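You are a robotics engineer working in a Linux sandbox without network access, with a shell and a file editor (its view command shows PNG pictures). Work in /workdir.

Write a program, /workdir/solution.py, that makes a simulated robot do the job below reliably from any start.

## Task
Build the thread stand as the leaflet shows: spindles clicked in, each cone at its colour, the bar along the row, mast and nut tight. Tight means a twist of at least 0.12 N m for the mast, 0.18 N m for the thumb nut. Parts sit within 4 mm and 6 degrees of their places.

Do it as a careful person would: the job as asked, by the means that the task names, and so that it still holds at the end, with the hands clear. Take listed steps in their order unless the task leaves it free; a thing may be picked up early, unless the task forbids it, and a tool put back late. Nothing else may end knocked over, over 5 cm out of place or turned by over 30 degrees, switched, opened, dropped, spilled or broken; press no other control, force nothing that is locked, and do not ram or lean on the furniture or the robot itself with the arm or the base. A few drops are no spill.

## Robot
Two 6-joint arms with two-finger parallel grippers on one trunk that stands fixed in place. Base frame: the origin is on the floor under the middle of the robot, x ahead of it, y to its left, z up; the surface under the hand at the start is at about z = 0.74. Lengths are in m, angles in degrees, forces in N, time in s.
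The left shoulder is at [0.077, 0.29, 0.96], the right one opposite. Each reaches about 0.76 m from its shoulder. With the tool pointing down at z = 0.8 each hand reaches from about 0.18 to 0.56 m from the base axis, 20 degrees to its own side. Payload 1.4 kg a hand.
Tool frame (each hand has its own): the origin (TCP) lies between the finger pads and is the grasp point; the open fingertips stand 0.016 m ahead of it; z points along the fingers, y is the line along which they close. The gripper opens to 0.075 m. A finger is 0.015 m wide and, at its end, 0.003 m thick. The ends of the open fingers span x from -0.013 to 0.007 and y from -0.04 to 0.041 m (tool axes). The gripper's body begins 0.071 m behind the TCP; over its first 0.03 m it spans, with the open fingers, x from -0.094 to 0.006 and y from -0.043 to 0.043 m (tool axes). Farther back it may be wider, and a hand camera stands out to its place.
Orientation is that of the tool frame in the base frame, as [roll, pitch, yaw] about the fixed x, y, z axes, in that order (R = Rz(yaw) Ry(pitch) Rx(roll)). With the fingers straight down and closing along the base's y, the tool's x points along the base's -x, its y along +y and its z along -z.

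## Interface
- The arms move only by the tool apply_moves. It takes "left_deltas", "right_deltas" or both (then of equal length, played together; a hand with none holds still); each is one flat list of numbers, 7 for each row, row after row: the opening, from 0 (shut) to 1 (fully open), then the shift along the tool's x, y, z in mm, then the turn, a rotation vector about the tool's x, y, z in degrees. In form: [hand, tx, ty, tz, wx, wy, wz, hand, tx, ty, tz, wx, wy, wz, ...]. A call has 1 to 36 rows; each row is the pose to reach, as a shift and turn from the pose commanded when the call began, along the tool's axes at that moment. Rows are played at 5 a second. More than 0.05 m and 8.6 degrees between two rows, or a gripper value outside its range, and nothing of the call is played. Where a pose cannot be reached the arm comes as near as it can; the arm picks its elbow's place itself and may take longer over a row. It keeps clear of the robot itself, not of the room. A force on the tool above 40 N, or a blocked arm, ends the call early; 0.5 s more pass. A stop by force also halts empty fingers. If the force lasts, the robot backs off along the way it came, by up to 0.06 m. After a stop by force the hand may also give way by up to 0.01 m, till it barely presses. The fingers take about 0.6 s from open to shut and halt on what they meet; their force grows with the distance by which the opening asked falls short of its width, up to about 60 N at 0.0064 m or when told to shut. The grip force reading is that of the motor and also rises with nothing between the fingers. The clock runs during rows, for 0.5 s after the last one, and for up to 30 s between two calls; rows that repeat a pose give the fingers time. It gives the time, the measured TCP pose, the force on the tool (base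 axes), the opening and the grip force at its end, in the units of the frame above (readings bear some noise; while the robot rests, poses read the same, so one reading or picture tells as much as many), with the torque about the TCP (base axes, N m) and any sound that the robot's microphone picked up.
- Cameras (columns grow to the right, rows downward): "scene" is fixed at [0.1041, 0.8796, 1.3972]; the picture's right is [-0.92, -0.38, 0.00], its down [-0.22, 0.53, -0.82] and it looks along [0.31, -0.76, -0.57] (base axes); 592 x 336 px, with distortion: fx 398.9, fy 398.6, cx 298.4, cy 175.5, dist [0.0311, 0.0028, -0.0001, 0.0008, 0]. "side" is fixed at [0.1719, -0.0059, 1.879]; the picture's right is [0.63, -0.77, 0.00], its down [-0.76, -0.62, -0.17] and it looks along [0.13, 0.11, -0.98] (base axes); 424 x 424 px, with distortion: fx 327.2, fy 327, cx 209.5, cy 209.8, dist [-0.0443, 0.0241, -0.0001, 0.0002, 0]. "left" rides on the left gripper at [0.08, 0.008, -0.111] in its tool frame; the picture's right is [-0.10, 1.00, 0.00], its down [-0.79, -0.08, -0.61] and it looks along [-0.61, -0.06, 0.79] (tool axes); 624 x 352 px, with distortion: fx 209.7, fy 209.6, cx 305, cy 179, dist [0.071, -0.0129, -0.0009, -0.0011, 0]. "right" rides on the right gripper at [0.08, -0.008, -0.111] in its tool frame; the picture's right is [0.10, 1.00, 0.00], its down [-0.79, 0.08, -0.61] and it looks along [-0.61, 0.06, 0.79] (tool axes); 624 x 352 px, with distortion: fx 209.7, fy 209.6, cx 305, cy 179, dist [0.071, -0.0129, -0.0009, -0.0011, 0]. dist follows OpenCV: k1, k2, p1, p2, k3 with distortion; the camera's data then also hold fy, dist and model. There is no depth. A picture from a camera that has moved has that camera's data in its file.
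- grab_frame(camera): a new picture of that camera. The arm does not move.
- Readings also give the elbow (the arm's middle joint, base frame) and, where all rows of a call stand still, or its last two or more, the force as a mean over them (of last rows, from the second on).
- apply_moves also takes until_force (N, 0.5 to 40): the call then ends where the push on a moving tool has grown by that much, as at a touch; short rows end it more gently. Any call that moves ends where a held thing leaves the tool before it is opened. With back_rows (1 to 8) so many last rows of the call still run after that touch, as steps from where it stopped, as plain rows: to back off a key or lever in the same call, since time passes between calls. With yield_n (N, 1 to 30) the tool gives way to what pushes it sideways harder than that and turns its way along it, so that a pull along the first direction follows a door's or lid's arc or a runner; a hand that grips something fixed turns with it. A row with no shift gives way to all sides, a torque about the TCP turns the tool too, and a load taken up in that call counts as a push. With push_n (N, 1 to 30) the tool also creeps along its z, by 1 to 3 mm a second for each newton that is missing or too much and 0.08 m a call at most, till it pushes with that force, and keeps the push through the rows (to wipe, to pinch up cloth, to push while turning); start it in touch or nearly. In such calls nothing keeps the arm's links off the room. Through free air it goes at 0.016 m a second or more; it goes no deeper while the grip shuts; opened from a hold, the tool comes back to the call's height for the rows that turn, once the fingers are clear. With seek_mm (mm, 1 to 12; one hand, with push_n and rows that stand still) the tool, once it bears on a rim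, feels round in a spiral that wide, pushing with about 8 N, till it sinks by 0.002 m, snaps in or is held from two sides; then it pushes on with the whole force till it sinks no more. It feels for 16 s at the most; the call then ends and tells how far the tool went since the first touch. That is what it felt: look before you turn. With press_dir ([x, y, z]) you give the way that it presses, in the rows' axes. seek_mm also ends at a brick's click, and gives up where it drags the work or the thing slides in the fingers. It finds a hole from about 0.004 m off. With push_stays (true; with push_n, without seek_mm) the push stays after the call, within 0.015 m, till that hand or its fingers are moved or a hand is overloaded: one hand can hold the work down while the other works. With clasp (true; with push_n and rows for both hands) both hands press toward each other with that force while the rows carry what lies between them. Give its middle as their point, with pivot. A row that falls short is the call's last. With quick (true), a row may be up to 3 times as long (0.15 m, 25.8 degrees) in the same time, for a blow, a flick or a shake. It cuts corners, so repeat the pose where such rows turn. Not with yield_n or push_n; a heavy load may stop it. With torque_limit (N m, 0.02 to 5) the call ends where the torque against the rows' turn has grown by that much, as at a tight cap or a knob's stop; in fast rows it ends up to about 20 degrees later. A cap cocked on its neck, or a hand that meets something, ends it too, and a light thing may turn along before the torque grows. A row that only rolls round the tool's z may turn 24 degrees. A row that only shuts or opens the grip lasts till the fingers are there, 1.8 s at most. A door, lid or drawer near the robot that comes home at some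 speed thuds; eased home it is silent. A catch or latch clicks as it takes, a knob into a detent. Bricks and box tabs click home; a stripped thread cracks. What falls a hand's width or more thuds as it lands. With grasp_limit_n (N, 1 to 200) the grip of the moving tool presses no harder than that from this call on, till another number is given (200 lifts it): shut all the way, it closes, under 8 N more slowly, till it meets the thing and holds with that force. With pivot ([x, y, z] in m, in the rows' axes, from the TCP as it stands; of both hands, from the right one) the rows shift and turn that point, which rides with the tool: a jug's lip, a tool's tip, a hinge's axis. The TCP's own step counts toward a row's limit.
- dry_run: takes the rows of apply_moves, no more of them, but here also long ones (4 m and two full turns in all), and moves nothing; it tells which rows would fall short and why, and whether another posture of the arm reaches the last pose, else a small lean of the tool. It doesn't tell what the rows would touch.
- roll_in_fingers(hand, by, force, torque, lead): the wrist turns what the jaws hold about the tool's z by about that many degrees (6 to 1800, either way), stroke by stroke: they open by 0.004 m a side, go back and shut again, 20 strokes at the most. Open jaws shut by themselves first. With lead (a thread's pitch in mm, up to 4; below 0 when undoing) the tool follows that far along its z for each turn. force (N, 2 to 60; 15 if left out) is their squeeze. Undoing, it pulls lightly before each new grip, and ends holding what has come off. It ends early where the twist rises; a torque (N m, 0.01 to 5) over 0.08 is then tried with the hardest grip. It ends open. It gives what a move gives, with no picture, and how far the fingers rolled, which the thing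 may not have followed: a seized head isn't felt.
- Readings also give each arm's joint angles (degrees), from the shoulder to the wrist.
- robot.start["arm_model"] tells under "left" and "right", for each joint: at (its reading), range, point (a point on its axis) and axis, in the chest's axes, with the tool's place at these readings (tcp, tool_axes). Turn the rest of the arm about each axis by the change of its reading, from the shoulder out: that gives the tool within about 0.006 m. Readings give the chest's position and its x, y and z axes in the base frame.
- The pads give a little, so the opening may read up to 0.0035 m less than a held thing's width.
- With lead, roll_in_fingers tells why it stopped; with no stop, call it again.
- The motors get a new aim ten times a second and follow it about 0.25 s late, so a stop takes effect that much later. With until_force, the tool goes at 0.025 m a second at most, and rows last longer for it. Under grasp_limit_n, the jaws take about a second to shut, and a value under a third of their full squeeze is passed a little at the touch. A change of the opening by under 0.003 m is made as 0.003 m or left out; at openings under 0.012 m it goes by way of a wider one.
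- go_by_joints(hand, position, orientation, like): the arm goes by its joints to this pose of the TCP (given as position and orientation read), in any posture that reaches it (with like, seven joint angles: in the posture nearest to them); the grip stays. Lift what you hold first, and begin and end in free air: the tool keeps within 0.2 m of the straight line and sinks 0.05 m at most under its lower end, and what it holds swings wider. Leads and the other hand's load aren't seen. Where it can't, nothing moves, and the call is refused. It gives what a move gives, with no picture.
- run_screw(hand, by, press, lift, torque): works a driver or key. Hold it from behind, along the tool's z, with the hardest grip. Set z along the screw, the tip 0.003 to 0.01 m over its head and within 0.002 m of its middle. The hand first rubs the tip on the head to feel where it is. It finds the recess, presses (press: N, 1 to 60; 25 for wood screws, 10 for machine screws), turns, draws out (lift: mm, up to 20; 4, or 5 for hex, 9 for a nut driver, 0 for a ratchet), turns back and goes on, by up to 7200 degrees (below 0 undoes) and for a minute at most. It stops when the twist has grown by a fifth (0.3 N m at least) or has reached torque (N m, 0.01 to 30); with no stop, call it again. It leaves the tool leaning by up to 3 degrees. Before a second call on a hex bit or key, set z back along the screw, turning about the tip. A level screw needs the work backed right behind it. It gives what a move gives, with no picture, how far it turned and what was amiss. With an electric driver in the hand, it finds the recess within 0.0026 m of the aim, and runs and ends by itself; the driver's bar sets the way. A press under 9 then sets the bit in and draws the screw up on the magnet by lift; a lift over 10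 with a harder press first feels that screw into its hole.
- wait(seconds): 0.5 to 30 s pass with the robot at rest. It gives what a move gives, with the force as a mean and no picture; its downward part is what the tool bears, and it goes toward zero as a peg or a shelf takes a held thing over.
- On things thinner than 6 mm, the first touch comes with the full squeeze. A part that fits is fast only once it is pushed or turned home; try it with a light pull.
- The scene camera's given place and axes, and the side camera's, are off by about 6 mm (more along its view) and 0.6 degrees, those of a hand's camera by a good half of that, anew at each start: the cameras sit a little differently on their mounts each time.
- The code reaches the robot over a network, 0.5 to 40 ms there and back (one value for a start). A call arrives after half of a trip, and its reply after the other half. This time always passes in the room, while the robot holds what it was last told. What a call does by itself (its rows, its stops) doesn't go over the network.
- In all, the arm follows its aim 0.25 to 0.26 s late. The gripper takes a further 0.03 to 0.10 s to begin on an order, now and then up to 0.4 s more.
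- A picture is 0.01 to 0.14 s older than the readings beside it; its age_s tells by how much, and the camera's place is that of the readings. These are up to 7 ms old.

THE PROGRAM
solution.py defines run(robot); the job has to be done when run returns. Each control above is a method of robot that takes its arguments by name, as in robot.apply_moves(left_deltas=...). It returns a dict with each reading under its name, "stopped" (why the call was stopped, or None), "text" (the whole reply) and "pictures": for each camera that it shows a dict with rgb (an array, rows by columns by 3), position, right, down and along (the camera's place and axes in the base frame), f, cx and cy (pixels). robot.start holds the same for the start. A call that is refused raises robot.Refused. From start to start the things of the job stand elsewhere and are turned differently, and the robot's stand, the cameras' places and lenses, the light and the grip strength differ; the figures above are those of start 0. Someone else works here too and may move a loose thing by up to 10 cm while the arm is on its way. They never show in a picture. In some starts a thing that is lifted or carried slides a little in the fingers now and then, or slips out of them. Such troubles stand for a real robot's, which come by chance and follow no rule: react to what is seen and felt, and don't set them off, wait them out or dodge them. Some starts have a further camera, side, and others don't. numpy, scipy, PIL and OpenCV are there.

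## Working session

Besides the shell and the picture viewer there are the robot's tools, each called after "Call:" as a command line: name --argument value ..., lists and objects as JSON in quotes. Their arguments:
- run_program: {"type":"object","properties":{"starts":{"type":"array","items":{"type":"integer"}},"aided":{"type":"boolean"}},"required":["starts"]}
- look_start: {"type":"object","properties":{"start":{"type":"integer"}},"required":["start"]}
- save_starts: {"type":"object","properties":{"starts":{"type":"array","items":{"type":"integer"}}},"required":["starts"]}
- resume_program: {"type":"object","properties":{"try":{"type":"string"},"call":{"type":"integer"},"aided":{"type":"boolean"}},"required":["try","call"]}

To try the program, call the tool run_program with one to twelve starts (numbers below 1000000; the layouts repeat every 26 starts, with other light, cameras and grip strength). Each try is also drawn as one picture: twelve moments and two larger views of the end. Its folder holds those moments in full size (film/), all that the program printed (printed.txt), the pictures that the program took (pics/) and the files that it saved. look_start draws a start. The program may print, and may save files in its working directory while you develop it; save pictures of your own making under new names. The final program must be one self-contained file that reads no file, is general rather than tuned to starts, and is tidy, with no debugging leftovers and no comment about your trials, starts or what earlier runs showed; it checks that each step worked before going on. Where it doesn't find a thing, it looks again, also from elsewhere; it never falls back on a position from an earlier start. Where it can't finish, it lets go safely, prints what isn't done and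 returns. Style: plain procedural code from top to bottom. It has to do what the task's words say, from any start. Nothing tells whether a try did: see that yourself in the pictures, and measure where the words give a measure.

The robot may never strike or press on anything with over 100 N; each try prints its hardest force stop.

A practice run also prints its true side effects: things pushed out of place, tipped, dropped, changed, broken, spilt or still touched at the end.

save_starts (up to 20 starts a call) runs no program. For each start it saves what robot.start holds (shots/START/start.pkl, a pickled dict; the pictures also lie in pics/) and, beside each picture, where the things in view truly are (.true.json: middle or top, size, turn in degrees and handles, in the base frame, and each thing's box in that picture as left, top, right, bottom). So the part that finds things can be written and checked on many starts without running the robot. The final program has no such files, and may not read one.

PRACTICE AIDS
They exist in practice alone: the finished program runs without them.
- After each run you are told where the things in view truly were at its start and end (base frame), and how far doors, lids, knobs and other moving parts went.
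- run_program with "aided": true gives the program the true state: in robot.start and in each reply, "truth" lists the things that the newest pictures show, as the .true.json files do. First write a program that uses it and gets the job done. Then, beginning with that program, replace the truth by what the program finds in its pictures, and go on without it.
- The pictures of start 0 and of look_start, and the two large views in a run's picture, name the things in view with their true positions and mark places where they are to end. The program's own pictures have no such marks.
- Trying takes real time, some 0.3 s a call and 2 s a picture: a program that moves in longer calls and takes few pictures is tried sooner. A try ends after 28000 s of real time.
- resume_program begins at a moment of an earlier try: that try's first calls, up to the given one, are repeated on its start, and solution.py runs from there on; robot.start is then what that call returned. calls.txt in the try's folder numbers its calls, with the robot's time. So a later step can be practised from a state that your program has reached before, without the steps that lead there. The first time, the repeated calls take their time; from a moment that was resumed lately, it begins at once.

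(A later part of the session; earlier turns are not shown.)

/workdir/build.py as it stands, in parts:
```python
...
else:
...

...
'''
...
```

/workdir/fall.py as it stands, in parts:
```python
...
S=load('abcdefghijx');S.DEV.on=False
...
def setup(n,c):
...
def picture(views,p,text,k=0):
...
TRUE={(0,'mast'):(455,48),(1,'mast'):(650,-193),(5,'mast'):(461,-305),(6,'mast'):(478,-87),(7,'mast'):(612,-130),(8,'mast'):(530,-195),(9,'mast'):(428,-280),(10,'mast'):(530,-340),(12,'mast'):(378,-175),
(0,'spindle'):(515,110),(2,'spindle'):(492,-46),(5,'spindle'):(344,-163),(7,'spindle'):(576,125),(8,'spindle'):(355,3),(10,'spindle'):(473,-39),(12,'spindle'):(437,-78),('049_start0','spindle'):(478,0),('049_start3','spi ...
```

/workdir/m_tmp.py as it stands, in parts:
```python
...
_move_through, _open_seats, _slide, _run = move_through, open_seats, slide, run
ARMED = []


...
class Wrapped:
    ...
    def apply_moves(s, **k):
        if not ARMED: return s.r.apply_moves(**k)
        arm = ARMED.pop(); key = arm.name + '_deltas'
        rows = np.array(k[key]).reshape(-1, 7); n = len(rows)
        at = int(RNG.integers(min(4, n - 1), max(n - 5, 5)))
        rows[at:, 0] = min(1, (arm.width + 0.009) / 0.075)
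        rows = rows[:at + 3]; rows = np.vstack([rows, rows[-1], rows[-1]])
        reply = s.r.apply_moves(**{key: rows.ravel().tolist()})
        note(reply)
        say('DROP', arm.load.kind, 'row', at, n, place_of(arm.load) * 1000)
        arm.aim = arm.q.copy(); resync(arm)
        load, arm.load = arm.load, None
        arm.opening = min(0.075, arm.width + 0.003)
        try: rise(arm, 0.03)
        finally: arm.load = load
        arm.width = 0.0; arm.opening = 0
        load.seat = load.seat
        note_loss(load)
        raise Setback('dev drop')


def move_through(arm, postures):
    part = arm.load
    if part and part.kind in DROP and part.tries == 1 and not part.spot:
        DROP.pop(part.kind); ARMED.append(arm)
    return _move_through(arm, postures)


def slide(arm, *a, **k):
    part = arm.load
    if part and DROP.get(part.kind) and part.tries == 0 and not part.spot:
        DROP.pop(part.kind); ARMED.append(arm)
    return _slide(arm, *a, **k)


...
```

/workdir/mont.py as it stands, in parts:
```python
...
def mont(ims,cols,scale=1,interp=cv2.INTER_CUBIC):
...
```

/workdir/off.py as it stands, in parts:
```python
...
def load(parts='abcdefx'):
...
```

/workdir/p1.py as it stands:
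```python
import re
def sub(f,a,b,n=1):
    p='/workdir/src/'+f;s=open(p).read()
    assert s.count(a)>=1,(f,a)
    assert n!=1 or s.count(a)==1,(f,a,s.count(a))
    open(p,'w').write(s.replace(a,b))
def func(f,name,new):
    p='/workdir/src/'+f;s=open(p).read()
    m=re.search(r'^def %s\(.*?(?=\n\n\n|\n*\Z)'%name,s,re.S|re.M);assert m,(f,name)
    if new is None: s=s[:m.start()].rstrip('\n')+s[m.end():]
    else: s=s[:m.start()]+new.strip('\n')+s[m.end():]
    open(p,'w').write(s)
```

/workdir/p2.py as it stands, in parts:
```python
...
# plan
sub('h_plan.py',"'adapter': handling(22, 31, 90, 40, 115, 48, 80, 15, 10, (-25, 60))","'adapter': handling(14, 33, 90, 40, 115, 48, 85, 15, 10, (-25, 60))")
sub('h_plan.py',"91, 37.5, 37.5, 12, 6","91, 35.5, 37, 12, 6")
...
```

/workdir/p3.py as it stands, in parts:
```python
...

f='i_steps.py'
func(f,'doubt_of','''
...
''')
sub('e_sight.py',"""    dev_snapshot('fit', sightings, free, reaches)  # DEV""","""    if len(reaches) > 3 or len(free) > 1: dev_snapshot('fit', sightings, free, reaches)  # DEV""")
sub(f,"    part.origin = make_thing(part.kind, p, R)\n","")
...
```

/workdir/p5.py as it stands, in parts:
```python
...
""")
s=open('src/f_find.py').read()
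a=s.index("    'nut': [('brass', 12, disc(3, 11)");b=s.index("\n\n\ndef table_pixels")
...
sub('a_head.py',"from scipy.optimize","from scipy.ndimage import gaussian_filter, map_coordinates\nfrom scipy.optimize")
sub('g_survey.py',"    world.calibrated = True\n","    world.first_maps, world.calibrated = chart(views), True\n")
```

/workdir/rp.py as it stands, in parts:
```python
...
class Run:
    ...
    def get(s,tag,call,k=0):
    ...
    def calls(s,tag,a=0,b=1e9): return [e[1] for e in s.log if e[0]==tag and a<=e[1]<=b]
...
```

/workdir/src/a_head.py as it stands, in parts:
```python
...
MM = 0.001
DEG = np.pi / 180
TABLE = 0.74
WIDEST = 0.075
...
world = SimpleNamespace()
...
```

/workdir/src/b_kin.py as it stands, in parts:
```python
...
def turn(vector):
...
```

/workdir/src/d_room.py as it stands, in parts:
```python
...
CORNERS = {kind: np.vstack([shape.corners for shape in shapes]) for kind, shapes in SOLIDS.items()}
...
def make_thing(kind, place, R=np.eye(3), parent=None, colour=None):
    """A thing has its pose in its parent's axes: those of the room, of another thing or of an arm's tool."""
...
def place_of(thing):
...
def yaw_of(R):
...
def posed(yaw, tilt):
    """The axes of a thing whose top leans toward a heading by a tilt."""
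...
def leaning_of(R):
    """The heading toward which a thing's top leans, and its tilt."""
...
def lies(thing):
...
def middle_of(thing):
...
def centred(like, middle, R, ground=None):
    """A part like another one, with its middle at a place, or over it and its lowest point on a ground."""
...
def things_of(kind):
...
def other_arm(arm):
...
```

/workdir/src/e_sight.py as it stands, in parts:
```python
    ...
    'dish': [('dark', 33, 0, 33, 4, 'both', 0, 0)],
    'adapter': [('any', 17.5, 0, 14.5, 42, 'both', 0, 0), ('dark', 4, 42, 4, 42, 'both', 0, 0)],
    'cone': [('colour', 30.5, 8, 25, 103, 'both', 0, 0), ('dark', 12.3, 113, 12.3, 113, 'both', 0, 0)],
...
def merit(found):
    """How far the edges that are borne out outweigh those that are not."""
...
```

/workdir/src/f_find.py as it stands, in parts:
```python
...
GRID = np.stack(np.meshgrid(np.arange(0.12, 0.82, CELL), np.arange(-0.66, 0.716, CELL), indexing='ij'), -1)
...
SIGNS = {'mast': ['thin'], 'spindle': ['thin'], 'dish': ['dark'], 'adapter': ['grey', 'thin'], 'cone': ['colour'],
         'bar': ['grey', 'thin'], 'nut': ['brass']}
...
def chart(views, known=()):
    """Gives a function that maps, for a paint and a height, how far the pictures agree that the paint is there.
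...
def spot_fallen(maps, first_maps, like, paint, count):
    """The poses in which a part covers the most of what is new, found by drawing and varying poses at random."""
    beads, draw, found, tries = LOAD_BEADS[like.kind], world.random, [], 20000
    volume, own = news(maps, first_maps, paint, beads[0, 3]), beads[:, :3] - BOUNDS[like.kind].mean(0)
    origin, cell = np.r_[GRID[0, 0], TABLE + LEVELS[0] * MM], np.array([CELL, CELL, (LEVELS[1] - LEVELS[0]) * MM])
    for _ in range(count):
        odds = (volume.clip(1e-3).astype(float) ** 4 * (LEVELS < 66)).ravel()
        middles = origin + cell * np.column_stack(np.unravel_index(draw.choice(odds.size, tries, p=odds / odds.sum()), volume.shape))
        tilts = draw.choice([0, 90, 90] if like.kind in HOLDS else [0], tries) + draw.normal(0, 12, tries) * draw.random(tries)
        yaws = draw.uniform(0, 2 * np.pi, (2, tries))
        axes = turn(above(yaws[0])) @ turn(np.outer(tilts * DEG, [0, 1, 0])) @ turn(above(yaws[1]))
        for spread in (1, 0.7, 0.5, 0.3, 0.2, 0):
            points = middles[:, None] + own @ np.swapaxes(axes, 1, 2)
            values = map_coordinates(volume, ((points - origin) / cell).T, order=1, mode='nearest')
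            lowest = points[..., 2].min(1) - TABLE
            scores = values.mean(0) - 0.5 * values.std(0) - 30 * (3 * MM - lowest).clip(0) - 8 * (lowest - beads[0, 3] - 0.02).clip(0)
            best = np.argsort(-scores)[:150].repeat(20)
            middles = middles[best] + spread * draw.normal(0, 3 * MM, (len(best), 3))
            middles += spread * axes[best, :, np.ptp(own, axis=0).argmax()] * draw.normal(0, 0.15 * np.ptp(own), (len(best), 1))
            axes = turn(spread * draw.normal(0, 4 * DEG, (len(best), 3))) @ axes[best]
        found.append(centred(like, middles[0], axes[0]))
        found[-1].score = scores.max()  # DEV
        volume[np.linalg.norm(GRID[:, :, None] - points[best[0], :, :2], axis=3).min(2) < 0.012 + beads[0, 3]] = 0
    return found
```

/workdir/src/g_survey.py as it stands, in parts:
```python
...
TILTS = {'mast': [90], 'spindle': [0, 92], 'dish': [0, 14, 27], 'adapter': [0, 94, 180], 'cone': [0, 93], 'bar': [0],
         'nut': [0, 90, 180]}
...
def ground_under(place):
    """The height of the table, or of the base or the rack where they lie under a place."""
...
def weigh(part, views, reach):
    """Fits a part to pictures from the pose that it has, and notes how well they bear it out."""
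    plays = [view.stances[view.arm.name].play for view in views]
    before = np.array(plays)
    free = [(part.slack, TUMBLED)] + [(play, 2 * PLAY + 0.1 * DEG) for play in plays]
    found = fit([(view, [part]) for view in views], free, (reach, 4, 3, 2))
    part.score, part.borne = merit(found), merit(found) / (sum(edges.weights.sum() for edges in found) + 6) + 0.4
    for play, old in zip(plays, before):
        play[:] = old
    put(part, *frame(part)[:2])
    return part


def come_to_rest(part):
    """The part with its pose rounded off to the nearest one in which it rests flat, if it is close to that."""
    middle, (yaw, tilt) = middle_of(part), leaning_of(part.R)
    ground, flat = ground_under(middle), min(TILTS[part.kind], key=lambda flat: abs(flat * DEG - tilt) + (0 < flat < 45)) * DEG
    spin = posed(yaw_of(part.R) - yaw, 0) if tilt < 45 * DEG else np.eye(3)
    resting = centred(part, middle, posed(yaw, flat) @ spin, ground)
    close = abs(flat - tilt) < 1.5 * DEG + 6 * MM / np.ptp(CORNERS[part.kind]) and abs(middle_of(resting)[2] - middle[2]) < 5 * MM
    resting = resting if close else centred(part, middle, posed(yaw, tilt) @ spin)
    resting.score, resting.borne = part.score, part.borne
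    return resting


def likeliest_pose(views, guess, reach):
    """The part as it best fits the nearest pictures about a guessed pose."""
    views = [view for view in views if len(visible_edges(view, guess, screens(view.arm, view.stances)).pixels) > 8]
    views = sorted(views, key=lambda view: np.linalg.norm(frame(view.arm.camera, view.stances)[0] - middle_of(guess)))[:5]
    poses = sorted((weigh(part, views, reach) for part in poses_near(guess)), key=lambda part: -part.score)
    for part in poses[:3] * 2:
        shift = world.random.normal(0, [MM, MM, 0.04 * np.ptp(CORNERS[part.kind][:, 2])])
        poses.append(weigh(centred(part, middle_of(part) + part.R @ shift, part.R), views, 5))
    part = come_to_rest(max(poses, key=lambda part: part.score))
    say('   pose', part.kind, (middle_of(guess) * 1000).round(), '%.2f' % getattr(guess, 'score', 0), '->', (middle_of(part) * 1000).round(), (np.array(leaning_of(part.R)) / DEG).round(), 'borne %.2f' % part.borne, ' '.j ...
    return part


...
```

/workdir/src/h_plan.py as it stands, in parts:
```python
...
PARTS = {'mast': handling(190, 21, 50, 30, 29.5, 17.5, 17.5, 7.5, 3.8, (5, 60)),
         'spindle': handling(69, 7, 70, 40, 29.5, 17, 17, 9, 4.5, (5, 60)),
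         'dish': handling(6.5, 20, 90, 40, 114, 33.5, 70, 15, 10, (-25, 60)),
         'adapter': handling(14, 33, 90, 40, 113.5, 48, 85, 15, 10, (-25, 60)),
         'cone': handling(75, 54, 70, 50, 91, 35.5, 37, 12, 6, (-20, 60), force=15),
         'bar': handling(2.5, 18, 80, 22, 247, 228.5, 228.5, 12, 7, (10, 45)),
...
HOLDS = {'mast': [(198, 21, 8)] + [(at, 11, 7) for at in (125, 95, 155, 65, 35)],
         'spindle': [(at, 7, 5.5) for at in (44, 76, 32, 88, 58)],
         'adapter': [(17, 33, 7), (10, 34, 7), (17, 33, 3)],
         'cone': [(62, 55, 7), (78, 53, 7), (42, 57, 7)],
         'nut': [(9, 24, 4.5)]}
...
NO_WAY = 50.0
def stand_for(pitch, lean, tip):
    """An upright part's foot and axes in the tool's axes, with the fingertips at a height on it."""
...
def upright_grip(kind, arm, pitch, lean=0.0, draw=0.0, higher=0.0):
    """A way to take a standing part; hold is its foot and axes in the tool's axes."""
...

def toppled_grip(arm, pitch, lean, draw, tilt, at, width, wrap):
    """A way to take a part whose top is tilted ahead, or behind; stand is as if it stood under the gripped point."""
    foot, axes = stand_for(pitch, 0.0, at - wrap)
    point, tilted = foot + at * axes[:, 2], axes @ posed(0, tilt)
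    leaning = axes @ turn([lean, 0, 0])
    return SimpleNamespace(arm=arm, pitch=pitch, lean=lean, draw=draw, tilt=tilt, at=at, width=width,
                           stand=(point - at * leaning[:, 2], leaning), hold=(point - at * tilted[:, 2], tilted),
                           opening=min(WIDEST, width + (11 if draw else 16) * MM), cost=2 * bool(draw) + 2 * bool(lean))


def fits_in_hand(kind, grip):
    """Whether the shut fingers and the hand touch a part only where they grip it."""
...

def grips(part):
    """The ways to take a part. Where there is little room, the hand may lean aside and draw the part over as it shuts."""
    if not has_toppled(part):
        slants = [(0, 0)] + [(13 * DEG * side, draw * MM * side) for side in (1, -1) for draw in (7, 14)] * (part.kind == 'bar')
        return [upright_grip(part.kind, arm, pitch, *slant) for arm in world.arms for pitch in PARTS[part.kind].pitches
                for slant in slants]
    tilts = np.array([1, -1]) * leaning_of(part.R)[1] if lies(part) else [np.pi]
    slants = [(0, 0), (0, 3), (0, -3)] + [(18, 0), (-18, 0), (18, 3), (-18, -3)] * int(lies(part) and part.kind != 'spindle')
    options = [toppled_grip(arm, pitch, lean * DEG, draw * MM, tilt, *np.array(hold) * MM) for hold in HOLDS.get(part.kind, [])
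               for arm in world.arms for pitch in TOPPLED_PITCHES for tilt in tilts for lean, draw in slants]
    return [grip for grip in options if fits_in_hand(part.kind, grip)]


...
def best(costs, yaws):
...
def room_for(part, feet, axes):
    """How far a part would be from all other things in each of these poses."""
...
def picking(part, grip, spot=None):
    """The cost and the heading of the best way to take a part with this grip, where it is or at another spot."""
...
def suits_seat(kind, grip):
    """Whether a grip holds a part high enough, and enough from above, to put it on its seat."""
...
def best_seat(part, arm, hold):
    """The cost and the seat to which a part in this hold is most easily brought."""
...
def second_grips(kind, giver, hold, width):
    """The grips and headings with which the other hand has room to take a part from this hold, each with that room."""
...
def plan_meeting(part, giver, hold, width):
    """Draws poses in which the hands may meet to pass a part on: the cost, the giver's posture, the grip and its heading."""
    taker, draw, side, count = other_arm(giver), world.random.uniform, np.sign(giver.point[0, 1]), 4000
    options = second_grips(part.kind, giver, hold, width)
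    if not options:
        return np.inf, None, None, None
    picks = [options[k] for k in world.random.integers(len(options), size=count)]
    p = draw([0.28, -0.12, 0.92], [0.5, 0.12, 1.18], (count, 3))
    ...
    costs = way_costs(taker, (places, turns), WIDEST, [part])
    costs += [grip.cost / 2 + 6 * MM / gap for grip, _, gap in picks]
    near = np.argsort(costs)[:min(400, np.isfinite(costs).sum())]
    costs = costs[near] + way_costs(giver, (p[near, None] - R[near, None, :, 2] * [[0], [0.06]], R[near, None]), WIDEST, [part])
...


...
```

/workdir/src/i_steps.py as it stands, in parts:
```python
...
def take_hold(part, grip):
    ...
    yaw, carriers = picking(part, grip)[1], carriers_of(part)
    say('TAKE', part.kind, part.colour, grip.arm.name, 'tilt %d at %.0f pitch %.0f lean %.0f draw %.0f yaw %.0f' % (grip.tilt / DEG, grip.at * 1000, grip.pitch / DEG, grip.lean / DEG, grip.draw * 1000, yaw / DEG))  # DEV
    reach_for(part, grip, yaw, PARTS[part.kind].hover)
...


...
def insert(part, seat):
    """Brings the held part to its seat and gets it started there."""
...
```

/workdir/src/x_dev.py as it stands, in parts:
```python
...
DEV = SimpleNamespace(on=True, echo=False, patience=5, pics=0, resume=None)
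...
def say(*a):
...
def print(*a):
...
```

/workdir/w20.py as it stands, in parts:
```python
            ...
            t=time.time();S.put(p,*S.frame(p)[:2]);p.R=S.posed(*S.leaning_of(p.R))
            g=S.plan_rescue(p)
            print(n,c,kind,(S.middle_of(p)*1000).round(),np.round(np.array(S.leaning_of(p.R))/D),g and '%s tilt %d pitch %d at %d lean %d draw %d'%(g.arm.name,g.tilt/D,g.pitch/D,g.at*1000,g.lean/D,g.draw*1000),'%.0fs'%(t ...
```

View /workdir/v/a.png

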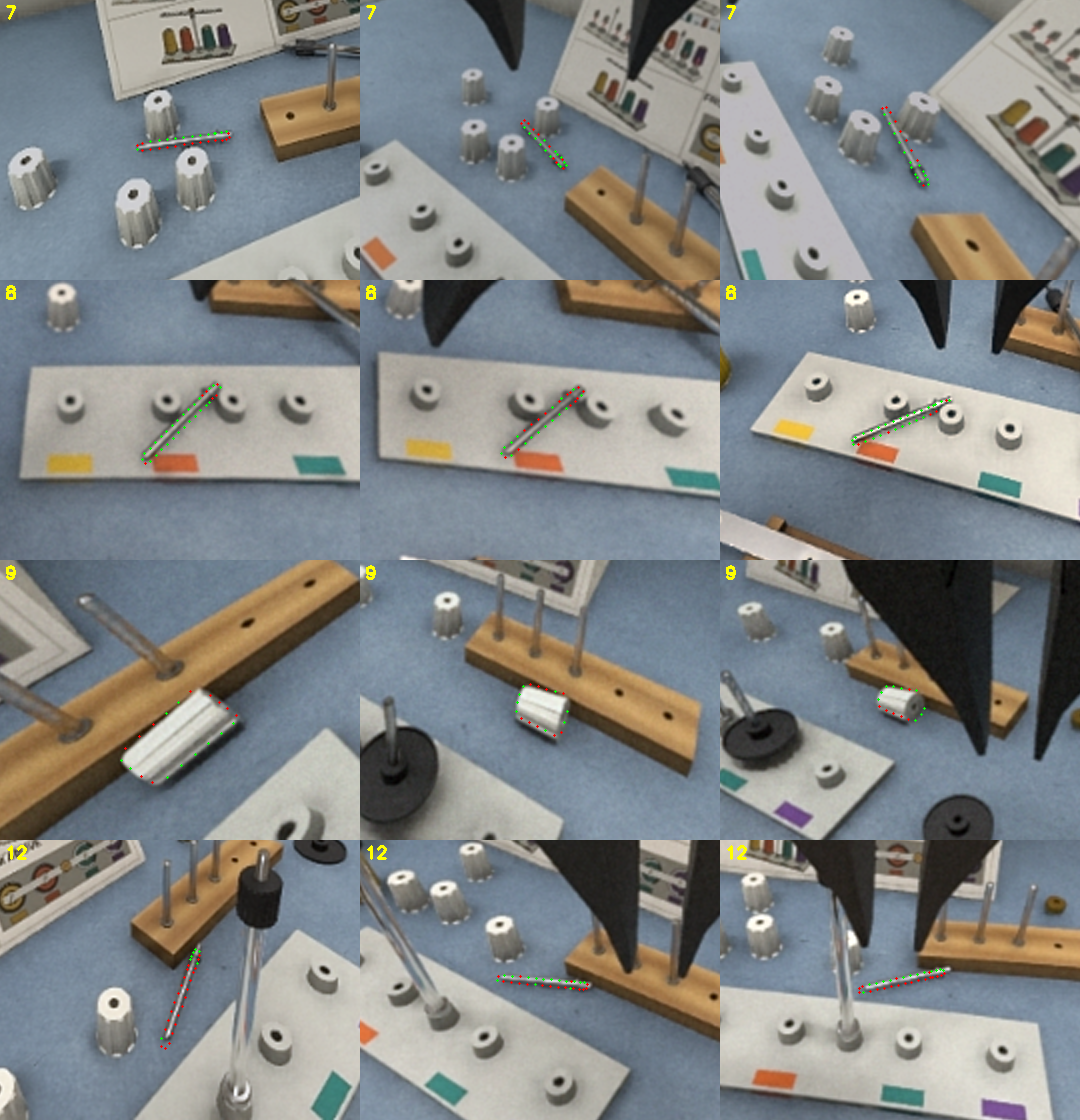

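```bash
cd /workdir; export OMP_NUM_THREADS=1 OPENBLAS_NUM_THREADS=1; cat > /tmp/e.py <<'EOF'
from p1 import *
H='h_plan.py'
func(H,'toppled_grip','''
def toppled_grip(arm, pitch, tilt, at, width, wrap, lean=0.0, twist=0.0, draw=0.0):
    """A way to take a part whose top is tilted ahead, or behind; stand is as if it stood under the gripped point.

    The hand may lean aside, and turn the part or draw it over as the fingers shut.
    """
    foot, axes = stand_for(pitch, 0.0, at - wrap)
    point, tilted, slanted = foot + at * axes[:, 2], axes @ posed(0, tilt), axes @ turn([lean, 0, 0]) @ posed(twist, 0)
    return SimpleNamespace(arm=arm, pitch=pitch, lean=lean, draw=draw, tilt=tilt, at=at, width=width,
                           stand=(point - at * slanted[:, 2], slanted), hold=(point - at * tilted[:, 2], tilted),
                           opening=min(WIDEST, width + (12 if draw else 16) * MM + width * abs(twist) / 2),
                           cost=(abs(lean) + abs(twist)) / (8 * DEG) + 1.5 * bool(draw) + abs(draw) / (3 * MM))
''')
func(H,'grips','''
def grips(part):
    """The ways to take a standing part. To stay off the robot's body, the hand may lean aside and draw the bar over as it shuts."""
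    slants = [(0, 0)] + [(13 * DEG * side, draw * MM * side) for side in (1, -1) for draw in (7, 14)] * (part.kind == 'bar')
    return [upright_grip(part.kind, arm, pitch, *slant) for arm in world.arms for pitch in PARTS[part.kind].pitches for slant in slants]
''')
func(H,'plan_rescue','''
def onward_cost(part, grip):
    """How awkward it is to get a toppled part from this grip to its seat, directly or by way of the other hand."""
    taker, gaps = other_arm(grip.arm), [gap for _, _, gap in second_grips(part.kind, grip.arm, grip.hold, grip.width)]
    passing = 4 + 12 * MM / np.median(gaps) + 20 / len(gaps) if gaps else NO_WAY
    passing += min(best_seat(part, taker, upright_grip(part.kind, taker, 25 * DEG).hold)[0], 8)
    return min(passing, best_seat(part, grip.arm, grip.hold)[0]) if suits_seat(part.kind, grip) else passing


def plan_rescue(part):
    """The best grip for a toppled part, if there is any; slanted grips are drawn at random as long as no good one is found."""
    tilts = np.array([1, -1]) * leaning_of(part.R)[1] if lies(part) else [np.pi]
    choices = [(arm, pitch, tilt, *np.array(hold) * MM) for hold in HOLDS.get(part.kind, []) for arm in world.arms
               for pitch in TOPPLED_PITCHES for tilt in tilts]
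    choices = [choice for choice in choices if fits_in_hand(part.kind, toppled_grip(*choice))]
    plans, onward = [(np.inf, None)], {}
    for count in range(3000 * bool(choices)):
        k, slant = count % len(choices), world.random.uniform(-1, 1, 3) * (world.random.random(3) < 0.6) * (count >= len(choices))
        grip = toppled_grip(*choices[k], *slant * [32 * DEG, 22 * DEG, 3.5 * MM] * [lies(part), lies(part), 1])
        cost = picking(part, grip)[0] + grip.cost
        if np.isfinite(cost):
            onward[k] = onward.get(k) or onward_cost(part, grip)
            plans.append((cost + onward[k], grip))
        if k == len(choices) - 1 and min(cost for cost, _ in plans) < 8 + count / 300:
            break
    say('plan rescue', part.kind, len(plans), 'of', count, ['%.1f' % c for c in sorted(c for c, _ in plans)[:3]])  # DEV
    return min(plans, key=lambda plan: plan[0])[1]
''')
sub(H,"""    costs += [grip.cost / 2 + 6 * MM / gap for grip, _, gap in picks]
""","""    costs += [grip.cost / 2 + 15 * MM / gap for grip, _, gap in picks]
""")
sub('i_steps.py',"(grip.tilt / DEG, grip.at * 1000,","(grip.tilt / DEG, grip.at * 1000,")
EOF
PYTHONPATH=. python3 /tmp/e.py
sed -i "s/g.draw\*1000),/g.draw*1000)+' cost %.1f'%g.cost,/" w20.py
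(python3 w20.py "[(0,125),(1,166),(7,119),(12,123),(5,400),(3,560),(6,660)]" > /tmp/a.txt 2>&1 & python3 w20.py "[(7,290),(8,365),(9,544),(4,1124),(12,380),(2,680)]" > /tmp/b.txt 2>&1; wait); cat /tmp/a.txt /tmp/b.txt
```

```text
 125  369.3 plan rescue mast 34 of 203 ['5.2', '5.2', '5.2']
0 125 mast [456.  49. 749.] [95. 90.] right tilt 90 pitch 20 at 35 lean 0 draw 0 cost 0.0 4s
 166  525.8 plan rescue mast 17 of 617 ['8.9', '10.8', '11.0']
1 166 mast [ 658. -192.  749.] [79. 90.] right tilt 90 pitch 40 at 95 lean 15 draw 0 cost 2.0 5s
 119  356.7 plan rescue mast 6 of 205 ['5.7', '5.9', '6.6']
7 119 mast [ 616. -130.  744.] [63. 90.] right tilt 90 pitch 40 at 125 lean 0 draw 0 cost 0.0 2s
 123  372.6 plan rescue mast 20 of 207 ['7.0', '7.0', '7.0']
12 123 mast [ 379. -174.  761.] [44. 90.] right tilt 89 pitch 29 at 125 lean 0 draw 0 cost 0.0 3s
 404  968.6 plan rescue spindle 74 of 199 ['7.0', '7.0', '7.3']
5 400 spindle [ 346. -164.  745.] [-87.  92.] left tilt 91 pitch 20 at 58 lean 0 draw 0 cost 0.0 14s
 588 1774.5 plan rescue adapter 24 of 239 ['8.5', '9.1', '9.3']
3 560 adapter [527. 165. 752.] [-16.  94.] left tilt 94 pitch 10 at 17 lean 0 draw 0 cost 0.0 4s
 711 2264.3 plan rescue adapter 22 of 119 ['3.8', '4.1', '8.8']
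6 660 adapter [334.  79. 755.] [-131.   94.] left tilt 93 pitch -25 at 17 lean 0 draw 0 cost 0.0 6s
 290  918.8 plan rescue spindle 3 of 1999 ['12.4', '15.7', 'inf']
7 290 spindle [581. 127. 743.] [75. 92.] left tilt -91 pitch 10 at 32 lean -5 draw 2 cost 3.0 15s
 365 1125.4 plan rescue spindle 2 of 2199 ['13.3', 'inf']
8 365 spindle [353.   6. 756.] [125.  92.] right tilt 92 pitch 20 at 32 lean 0 draw 2 cost 4.9 15s
 544 1327.6 plan rescue adapter 22 of 1319 ['12.1', '12.2', '12.4']
9 544 adapter [518. -93. 753.] [93. 94.] right tilt 93 pitch 40 at 17 lean 29 draw 0 cost 3.6 13s
 383 1012.5 plan rescue spindle 2 of 399 ['9.0', 'inf']
12 380 spindle [436. -73. 742.] [113.  92.] left tilt -92 pitch 40 at 44 lean 0 draw 0 cost 0.0 3s
 701 2029.0 plan rescue adapter 16 of 119 ['6.3', '6.9', '6.9']
2 680 adapter [488. 156. 755.] [-7. 97.] left tilt 96 pitch 40 at 17 lean 0 draw 0 cost 0.0 4s
```

```bash
cd /workdir; export OMP_NUM_THREADS=1 OPENBLAS_NUM_THREADS=1; cat > /tmp/e.py <<'EOF'
from p1 import *
sub('h_plan.py',"cost = picking(part, grip)[0] + grip.cost\n        if np.isfinite","cost = picking(part, grip)[0] + grip.cost + abs(grip.at - part.pivot[2]) / 0.04\n        if np.isfinite")
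EOF
PYTHONPATH=. python3 /tmp/e.py
cat > w17.py <<'EOF'
from fall import *
ims=[];D=S.DEG
for n,c,kind in eval('CASES[%s]'%sys.argv[1]):
    R,views=setup(n,c);t=time.time()
    S.world.things=[x for x in S.world.things if not(x.kind==kind and x.parent is None and (x.borne<.6 or kind in('nut','bar')) and kind!='cone')]
    like=S.make_thing(kind,[0,0,0],colour=([c for c in S.COLOURS if all(x.colour!=c for x in S.world.things)]+[None])[0] if kind=='cone' else None)
    maps=S.chart(views,[x for x in S.world.things if x.kind in S.PARTS or x.kind=='leaflet'])
    g=[x for paint in S.SIGNS[kind] for x in S.spot_fallen(maps,S.chart(S.world.first_views),like,like.colour if paint=='colour' else paint,3)]
    g=sorted([S.likeliest_pose(views,x,6) for x in g],key=lambda p:-p.score)
    print(n,R.call,kind,TRUE.get((n,kind),''),' '.join('%.0f/%.2f(%d,%d,%d;%d)'%(x.score,x.borne,*(S.middle_of(x)*1000-[0,0,740]),np.arccos(x.R[2,2])/S.DEG) for x in g[:3]),'%.0fs'%(time.time()-t),flush=True)
    ims.append(picture(views,g[0],'%s %s'%(n,kind)))
cv2.imwrite('v/%s.png'%sys.argv[2],mont(ims,5))
EOF
(python3 w17.py :20 a > /tmp/a.txt 2>&1 &  python3 w17.py 20: b > /tmp/b.txt 2>&1; wait); cat /tmp/a.txt /tmp/b.txt
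```

```text
0 114 mast (455, 48) 43/0.75(454,48,10;89) -14/0.24(420,-6,53;52) -17/0.20(624,498,52;93) 13s
1 100 mast (650, -193) -18/0.27(462,-195,64;118) -23/0.22(453,194,46;140) -25/0.21(311,4,39;70) 12s
2 110 mast  -7/0.35(593,-11,45;121) -14/0.32(480,-89,44;107) -24/0.26(463,-150,77;104) 13s
3 117 mast  1/0.41(452,-117,5;95) -5/0.36(528,-52,72;126) -9/0.32(263,536,41;64) 13s
5 110 mast (461, -305) 71/0.79(460,-305,10;89) -3/0.38(400,-332,64;115) -15/0.30(347,-2,94;126) 13s
6 109 mast (478, -87) 26/0.58(483,-78,2;91) 5/0.43(459,-62,40;81) -9/0.34(468,-223,60;115) 13s
7 111 mast (612, -130) 33/0.68(623,-120,0;95) -21/0.22(393,-29,50;62) -21/0.27(325,200,73;68) 13s
8 108 mast (530, -195) -11/0.33(407,-171,44;52) -19/0.28(357,-224,68;62) -20/0.27(690,498,46;67) 13s
9 105 mast (428, -280) 57/0.73(426,-281,2;89) 13/0.51(452,-250,11;94) -9/0.30(440,-189,54;65) 13s
10 105 mast (530, -340) 37/0.62(483,-319,10;89) 9/0.46(464,-227,77;65) -10/0.32(663,482,53;67) 13s
12 112 mast (378, -175) 24/0.54(385,-166,13;93) -10/0.32(482,-308,51;130) -22/0.25(407,-104,47;50) 13s
0 290 spindle (515, 110) 29/0.70(452,3,9;82) 25/0.79(519,110,-2;94) 20/0.62(435,112,21;73) 12s
2 319 spindle (492, -46) 31/0.78(496,-42,5;92) 14/0.62(597,-24,31;60) 13/0.56(460,-37,63;39) 11s
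3 296 spindle  25/0.70(459,5,1;86) 21/0.66(549,-98,20;107) 7/0.48(420,-139,38;134) 11s
4 320 spindle  17/0.65(614,-147,23;56) 6/0.52(424,122,45;148) -1/0.39(415,77,73;30) 12s
5 393 spindle (344, -163) 32/0.75(344,-166,5;92) 9/0.50(319,-133,58;24) 6/0.47(317,-165,55;26) 12s
6 310 spindle  25/0.66(494,-45,5;92) 21/0.65(443,-128,13;107) 6/0.51(430,-95,45;22) 13s
7 274 spindle (576, 125) 21/0.72(593,-147,19;45) 20/0.71(585,-61,48;126) 16/0.59(532,-194,43;54) 12s
8 334 spindle (355, 3) 30/0.81(353,6,14;82) 20/0.65(422,-201,16;110) 9/0.51(419,-178,43;42) 11s
10 307 spindle (473, -39) 25/0.69(473,-312,5;92) 14/0.60(463,-37,5;92) 1/0.41(531,-300,79;31) 12s
12 374 spindle (437, -78) 24/0.68(441,-79,5;92) 9/0.50(406,-90,45;56) -6/0.32(369,-226,47;33) 12s
049_start0 112 spindle (478, 0) 38/0.80(478,0,49;0) 7/0.49(450,13,57;25) -2/0.38(306,179,71;19) 12s
049_start3 122 spindle (437, 246) 36/0.82(437,247,49;0) 33/0.78(439,248,49;0) 18/0.66(429,237,62;2) 12s
049_start4 115 spindle (464, 292) 39/0.79(464,294,5;92) 21/0.61(452,269,27;86) 11/0.55(433,231,56;43) 12s
2 565 dish  29/0.89(420,-130,15;14) 7/0.63(531,-137,6;52) 2/0.46(609,29,29;30) 11s
3 440 dish  27/0.92(413,9,14;16) 3/0.50(443,-123,31;48) 0/0.41(587,-85,24;28) 13s
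6 518 dish  28/0.87(422,-57,27;14) 8/0.56(512,-8,25;36) 6/0.52(444,-111,28;45) 11s
2 682 adapter  15/0.60(482,156,16;94) 12/0.58(524,-118,22;102) 6/0.54(589,-6,16;94) 25s
3 543 adapter  16/0.69(521,162,16;94) 5/0.47(587,-102,14;77) 4/0.49(369,113,19;76) 25s
6 654 adapter  32/0.78(335,81,16;94) 29/0.75(334,79,16;94) 6/0.50(440,-145,0;106) 25s
9 540 adapter  16/0.67(519,-93,10;84) 13/0.58(507,-97,21;33) 11/0.56(505,-95,16;94) 26s
049_start6 206 adapter  33/0.80(499,246,16;94) 22/0.67(491,240,16;94) 15/0.58(505,249,9;104) 27s
049_start8 214 adapter  22/0.68(512,183,-4;80) 15/0.58(501,179,10;92) 15/0.59(501,182,10;87) 27s
049_start10 219 cone  58/0.84(399,275,27;92) -21/0.15(376,200,30;105) -31/0.17(376,320,34;95) 14s
4 1107 nut  24/0.71(595,-1,8;180) 2/0.50(279,185,4;92) 1/0.42(257,170,4;94) 12s
5 856 nut  28/0.77(591,-378,8;180) 22/0.69(583,-369,12;89) 3/0.46(308,120,5;98) 13s
9 801 nut  25/0.71(639,-479,8;179) 4/0.47(299,-30,12;89) 2/0.51(310,46,0;81) 12s
049_start12 315 nut  29/0.72(355,-344,8;0) -1/0.38(192,-114,2;91) -5/0.27(206,55,12;89) 13s
12 821 bar  67/0.95(475,298,4;0) 67/0.95(474,297,4;0) 25/0.61(455,286,31;8) 21s
```

```bash
cd /workdir; export OMP_NUM_THREADS=1 OPENBLAS_NUM_THREADS=1; cat > /tmp/e.py <<'EOF'
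from p1 import *
G='g_survey.py'
func(G,'come_to_rest','''
def come_to_rest(part):
    """The part resting flat, if it nearly does; else as it leans, which is unlikely where nothing is there to lean on."""
    middle, (yaw, tilt) = middle_of(part), leaning_of(part.R)
    flat = min(TILTS[part.kind], key=lambda flat: abs(flat * DEG - tilt) + (0 < flat < 45)) * DEG
    spin = posed(yaw_of(part.R) - yaw, 0) if tilt < 45 * DEG else np.eye(3)
    resting, doubt = centred(part, middle, posed(yaw, flat) @ spin, ground_under(middle)), 0
    if abs(flat - tilt) > 1.5 * DEG + 7 * MM / np.ptp(CORNERS[part.kind]) or not -0.01 < middle[2] - middle_of(resting)[2] < 5 * MM:
        resting = centred(part, middle, posed(yaw, tilt) @ spin, TABLE)
        lift = middle[2] - middle_of(resting)[2]
        resting.place[2] += max(lift, 0)
        doubt = 0.04 + 0.15 * (room_for(resting, resting.place, resting.R) > 8 * MM or not -5 * MM < lift < 0.035)
    resting.borne = part.borne - doubt
    resting.score = (resting.borne - 0.4) * part.shown
    return resting
''')
sub(G,"    part.score, part.borne = merit(found), merit(found) / (sum(edges.weights.sum() for edges in found) + 6) + 0.4\n",
"    part.score, part.shown = merit(found), sum(edges.weights.sum() for edges in found) + 6\n    part.borne = part.score / part.shown + 0.4 * bool(found)\n")
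sub(G,"    part = come_to_rest(max(poses, key=lambda part: part.score))\n","    poses = [come_to_rest(part) for part in poses]\n    part = max(poses, key=lambda part: part.score)\n")
EOF
PYTHONPATH=. python3 /tmp/e.py
python3 - <<'EOF'
s=open('/workdir/m_fall.py').read()
s=s.replace("        load.seat = load.seat\n","        DECOYS.extend((t.kind, place_of(t)) for t in things_of(load.kind) if t is not load and not is_placed(t) and t.kind != 'cone')\n")
s=s.replace("ARMED = []\n",'''ARMED, DECOYS = [], []
_plan_next = plan_next


def plan_next(kind):
    global is_placed
    old = is_placed
    is_placed = lambda t: old(t) or any(t.kind == k and np.linalg.norm(place_of(t) - p) < 0.012 for k, p in DECOYS)
    try: return _plan_next(kind)
    finally: is_placed = old
''')
s=s.replace("part.tries == 1 and not part.spot","part.tries == 1 and not getattr(part, 'spot', None)").replace("part.tries == 0 and not part.spot","part.tries == 0 and not part.spot and not part.grip.tilt")
open('/workdir/m_fall.py','w').write(s)
EOF
(python3 w17.py 11:20 a > /tmp/a.txt 2>&1 &  python3 w17.py 24:34 b > /tmp/b.txt 2>&1; wait); cat /tmp/a.txt /tmp/b.txt
(echo; echo "SALT = 1; KINDS = list(ORDER)"; cat m_fall.py) > m_tmp.py; python3 build.py dev m_tmp.py; python3 lint.py; grep -n "sense\|LYING\|column_costs\|\.guess" src/*.py | cut -c1-170
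```

```text
0 290 spindle (515, 110) 27/0.69(454,-2,5;92) 25/0.79(519,110,5;92) 16/0.58(435,112,21;73) 12s
2 319 spindle (492, -46) 31/0.78(496,-42,5;92) 7/0.52(602,-19,22;69) -2/0.37(460,-37,63;39) 11s
3 296 spindle  25/0.67(459,9,5;92) 18/0.62(549,-98,20;107) 3/0.44(420,-139,38;134) 11s
4 320 spindle  13/0.60(604,-146,31;55) 4/0.48(424,122,45;148) -4/0.34(430,72,43;33) 12s
5 393 spindle (344, -163) 32/0.75(344,-166,5;92) -8/0.31(319,-133,58;24) -11/0.28(317,-165,55;26) 12s
6 310 spindle  25/0.66(494,-45,5;92) 17/0.62(441,-139,11;82) 4/0.47(430,-95,47;22) 12s
7 274 spindle (576, 125) 18/0.67(585,-61,48;126) 13/0.59(582,-142,36;46) 13/0.56(536,-197,39;54) 11s
8 334 spindle (355, 3) 27/0.70(351,6,18;92) 16/0.61(422,-201,20;110) 6/0.47(419,-178,43;42) 11s
10 307 spindle (473, -39) 25/0.69(473,-312,5;92) 14/0.60(463,-37,5;92) -2/0.38(547,-319,42;144) 11s
2 565 dish  27/0.85(420,-130,15;14) 1/0.44(531,-137,30;52) -1/0.35(606,24,7;0) 11s
3 440 dish  24/0.88(413,9,16;16) 2/0.46(443,-123,31;48) -4/0.31(590,-95,20;20) 11s
6 518 dish  25/0.83(422,-57,27;14) 4/0.48(444,-111,28;45) -1/0.37(512,-8,25;36) 12s
2 682 adapter  15/0.60(482,156,16;94) 9/0.54(524,-118,22;102) 6/0.54(589,-6,16;94) 24s
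3 543 adapter  16/0.69(521,162,16;94) 4/0.49(536,-100,16;94) 3/0.46(367,112,29;94) 25s
6 654 adapter  32/0.78(335,81,16;94) 29/0.75(334,79,16;94) 3/0.43(520,-7,16;94) 25s
9 540 adapter  11/0.56(505,-95,16;94) 10/0.53(511,-95,16;94) 5/0.52(389,-31,29;94) 15s
049_start6 206 adapter  33/0.80(499,246,16;94) 22/0.67(491,240,16;94) 8/0.49(505,255,16;94) 16s
049_start8 214 adapter  15/0.58(501,179,16;94) 15/0.59(501,182,16;94) 7/0.49(512,183,21;80) 15s
049_start10 219 cone  58/0.84(399,275,27;92) -26/0.16(375,208,27;92) -41/0.09(373,319,27;93) 8s
2608 lines
unused ['finger']
src/c_motion.py:112:    goal, sense = arm.q + change, np.sign(change)
src/c_motion.py:116:    play(arm, [resting + sense * ((up - down) / 2 + arm.knack[ways])] * 4 + [resting])
src/c_motion.py:117:    short = sense * (goal - arm.q)
src/h_plan.py:136:def column_costs(arm, hold, foot, yaws, heights, width, **minding):
src/h_plan.py:188:    costs = column_costs(arm, hold, foot, yaws, heights, data.width + 16 * MM, watched=foot + data.rim * UP)
src/h_plan.py:190:        runs = clockwise_runs(column_costs(arm, hold, foot, yaws, [data.rim - 8 * MM, data.rim + 0.02], data.opening))
src/h_plan.py:193:        costs += np.isinf(column_costs(arm, hold, foot, yaws, [data.seat + 5 * MM], data.width + 16 * MM))
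src/i_steps.py:460:    costs = column_costs(arm, hold, foot, yaws, [0, 0.025], PARTS[part.kind].opening)
src/i_steps.py:556:        costs = column_costs(grip.arm, grip.hold, on_base(MIDDLE, PARTS[part.kind].seat), yaws,
```

View /workdir/v/b.png

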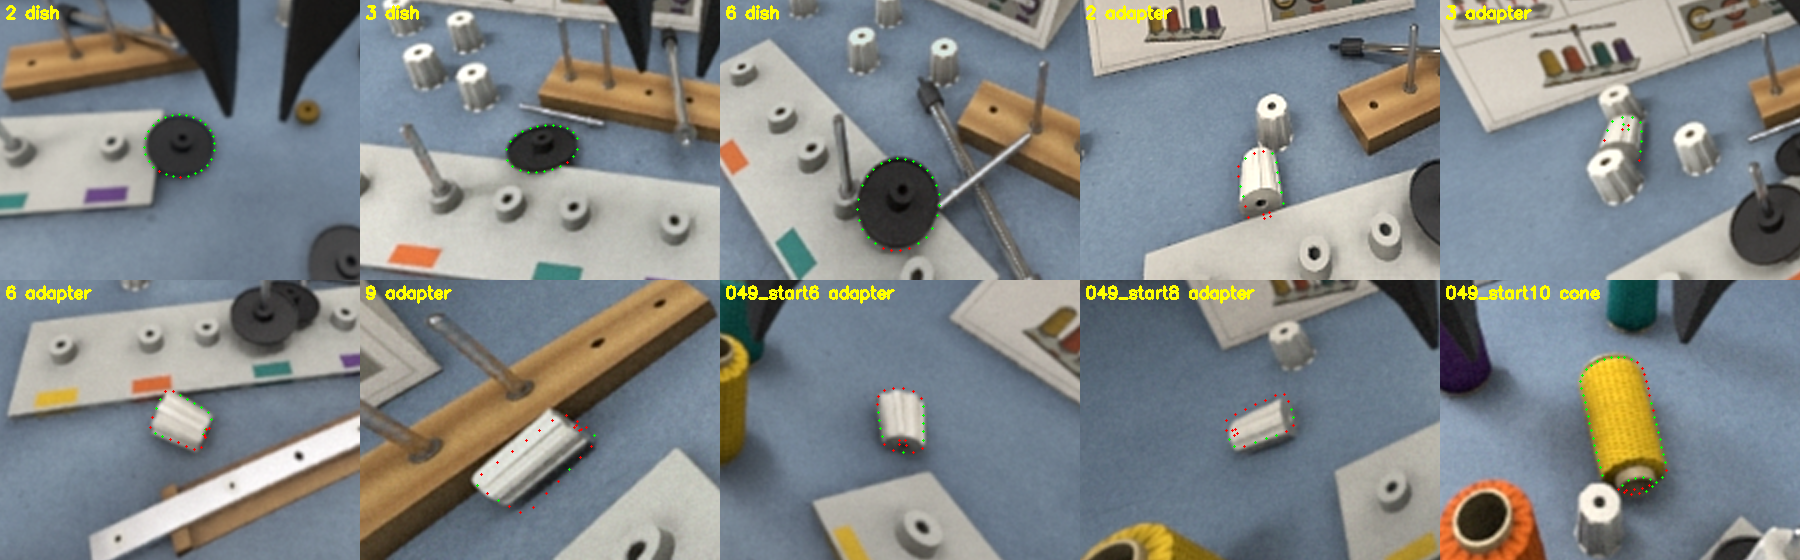

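```bash
cd /workdir; export OMP_NUM_THREADS=1 OPENBLAS_NUM_THREADS=1; cat > /tmp/e.py <<'EOF'
from p1 import *
sub('e_sight.py',"""    'adapter': [('any', 17.5, 0, 14.5, 42, 'both', 0, 0), ('dark', 4, 42, 4, 42, 'both', 0, 0)],""",
"""    'adapter': [('any', 17.5, 0, 14.5, 42, 'both', 0, 0)] + [('dark', 4, z, 4, z, 'both', 0, 0) for z in (0, 42)],""")
EOF
PYTHONPATH=. python3 /tmp/e.py; python3 build.py dev m_tmp.py; cat > w22.py <<'EOF'
from rp import *
import time
S=load('abcdefghijx');S.DEV.on=False;S.DEV.echo=True;D=S.DEG
R=Run('048_start45',S)
for c in R.calls('plan')[::3]:
    kind,=R.get('plan',c);t=time.time()
    p,g,seat,spot=S.plan_next(kind);print(c,kind,g.arm.name,round(g.pitch/D),seat[0],spot and spot.place,'%.0fs'%(time.time()-t))
EOF
python3 w22.py; grep -h "TAKE" runs/048_start45/log.txt | awk 'NR%3==1' | cut -c1-100
```

```text
2608 lines
  59  182.4 plan mast [ 522.83 -129.16  750.  ] 0.0 cost 1.2
59 mast right 45 0.0 None 1s
 294  752.0 plan spindle [524.15 -38.92 750.  ] 0.14 cost 0.4
294 spindle right 35 0.14 None 1s
 451 1099.0 plan dish [ 440.7 -233.3  740. ] 0.056 cost 0.6
451 dish right 40 0.056 None 5s
 576 1417.9 plan dish [ 212.85 -324.75  740.  ] 0.14 cost 3.4
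576 dish right -15 0.14 None 1s
 732 1790.5 plan adapter [473.65 313.54 740.  ] 0.14 cost 0.1
732 adapter left 25 0.14 None 2s
 915 2276.4 plan cone [455.78 460.16 740.  ] 0.056 cost 1.9
915 cone left 5 0.056 None 4s
1003 2518.2 plan cone [360.13 395.79 740.  ] -0.14 cost 0.3
1003 cone left 25 -0.14 None 1s
  59  182.4 TAKE mast None right sense 0 at 190 pitch 45 lean 0 draw 0 yaw 20
 294  752.0 TAKE spindle None right sense 0 at 69 pitch 35 lean 0 draw 0 yaw 49
 451 1099.0 TAKE dish None right sense 0 at 7 pitch 40 lean 0 draw 0 yaw 10
 576 1417.9 TAKE dish None right sense 0 at 7 pitch -15 lean 0 draw 0 yaw -9
 732 1790.5 TAKE adapter None left sense 0 at 14 pitch 25 lean 0 draw 0 yaw -8
 864 2144.2 TAKE cone teal left sense 0 at 75 pitch 5 lean 0 draw 0 yaw 40
 972 2440.9 TAKE cone purple left sense 0 at 75 pitch 25 lean 0 draw 0 yaw 56
1074 2678.3 TAKE nut None right sense 0 at 6 pitch 45 lean 0 draw 0 yaw 12
```

```bash
cd /workdir; export OMP_NUM_THREADS=1 OPENBLAS_NUM_THREADS=1; cat > /tmp/e.py <<'EOF'
from p1 import *
sub('f_find.py',"np.linalg.norm(GRID[:, :, None] - points[best[0], :, :2], axis=3).min(2) <","cKDTree(points[best[0], :, :2]).query(GRID)[0] <")
sub('h_plan.py',"np.sign(giver.point[0, 1]), 4000","np.sign(giver.point[0, 1]), 3000")
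EOF
PYTHONPATH=. python3 /tmp/e.py; python3 build.py dev m_tmp.py
cat > /tmp/m.py <<'EOF'
import resource,runpy,sys
sys.path.insert(0,'/workdir');sys.argv=sys.argv[1:]
runpy.run_path(sys.argv[0],run_name='__main__');print('peak MB',resource.getrusage(0).ru_maxrss/1000)
EOF
python3 /tmp/m.py w17.py 38:39 b | tail -1;  python3 /tmp/m.py w19.py | tail -1; python3 /tmp/m.py w22.py | tail -1; df -h /workdir | tail -1; du -sh runs
```

```text
2608 lines
peak MB 260.56
peak MB 131.22
peak MB 110.856
/dev/vda        252G  7.0G   75G   9% /
5.4G	runs
```

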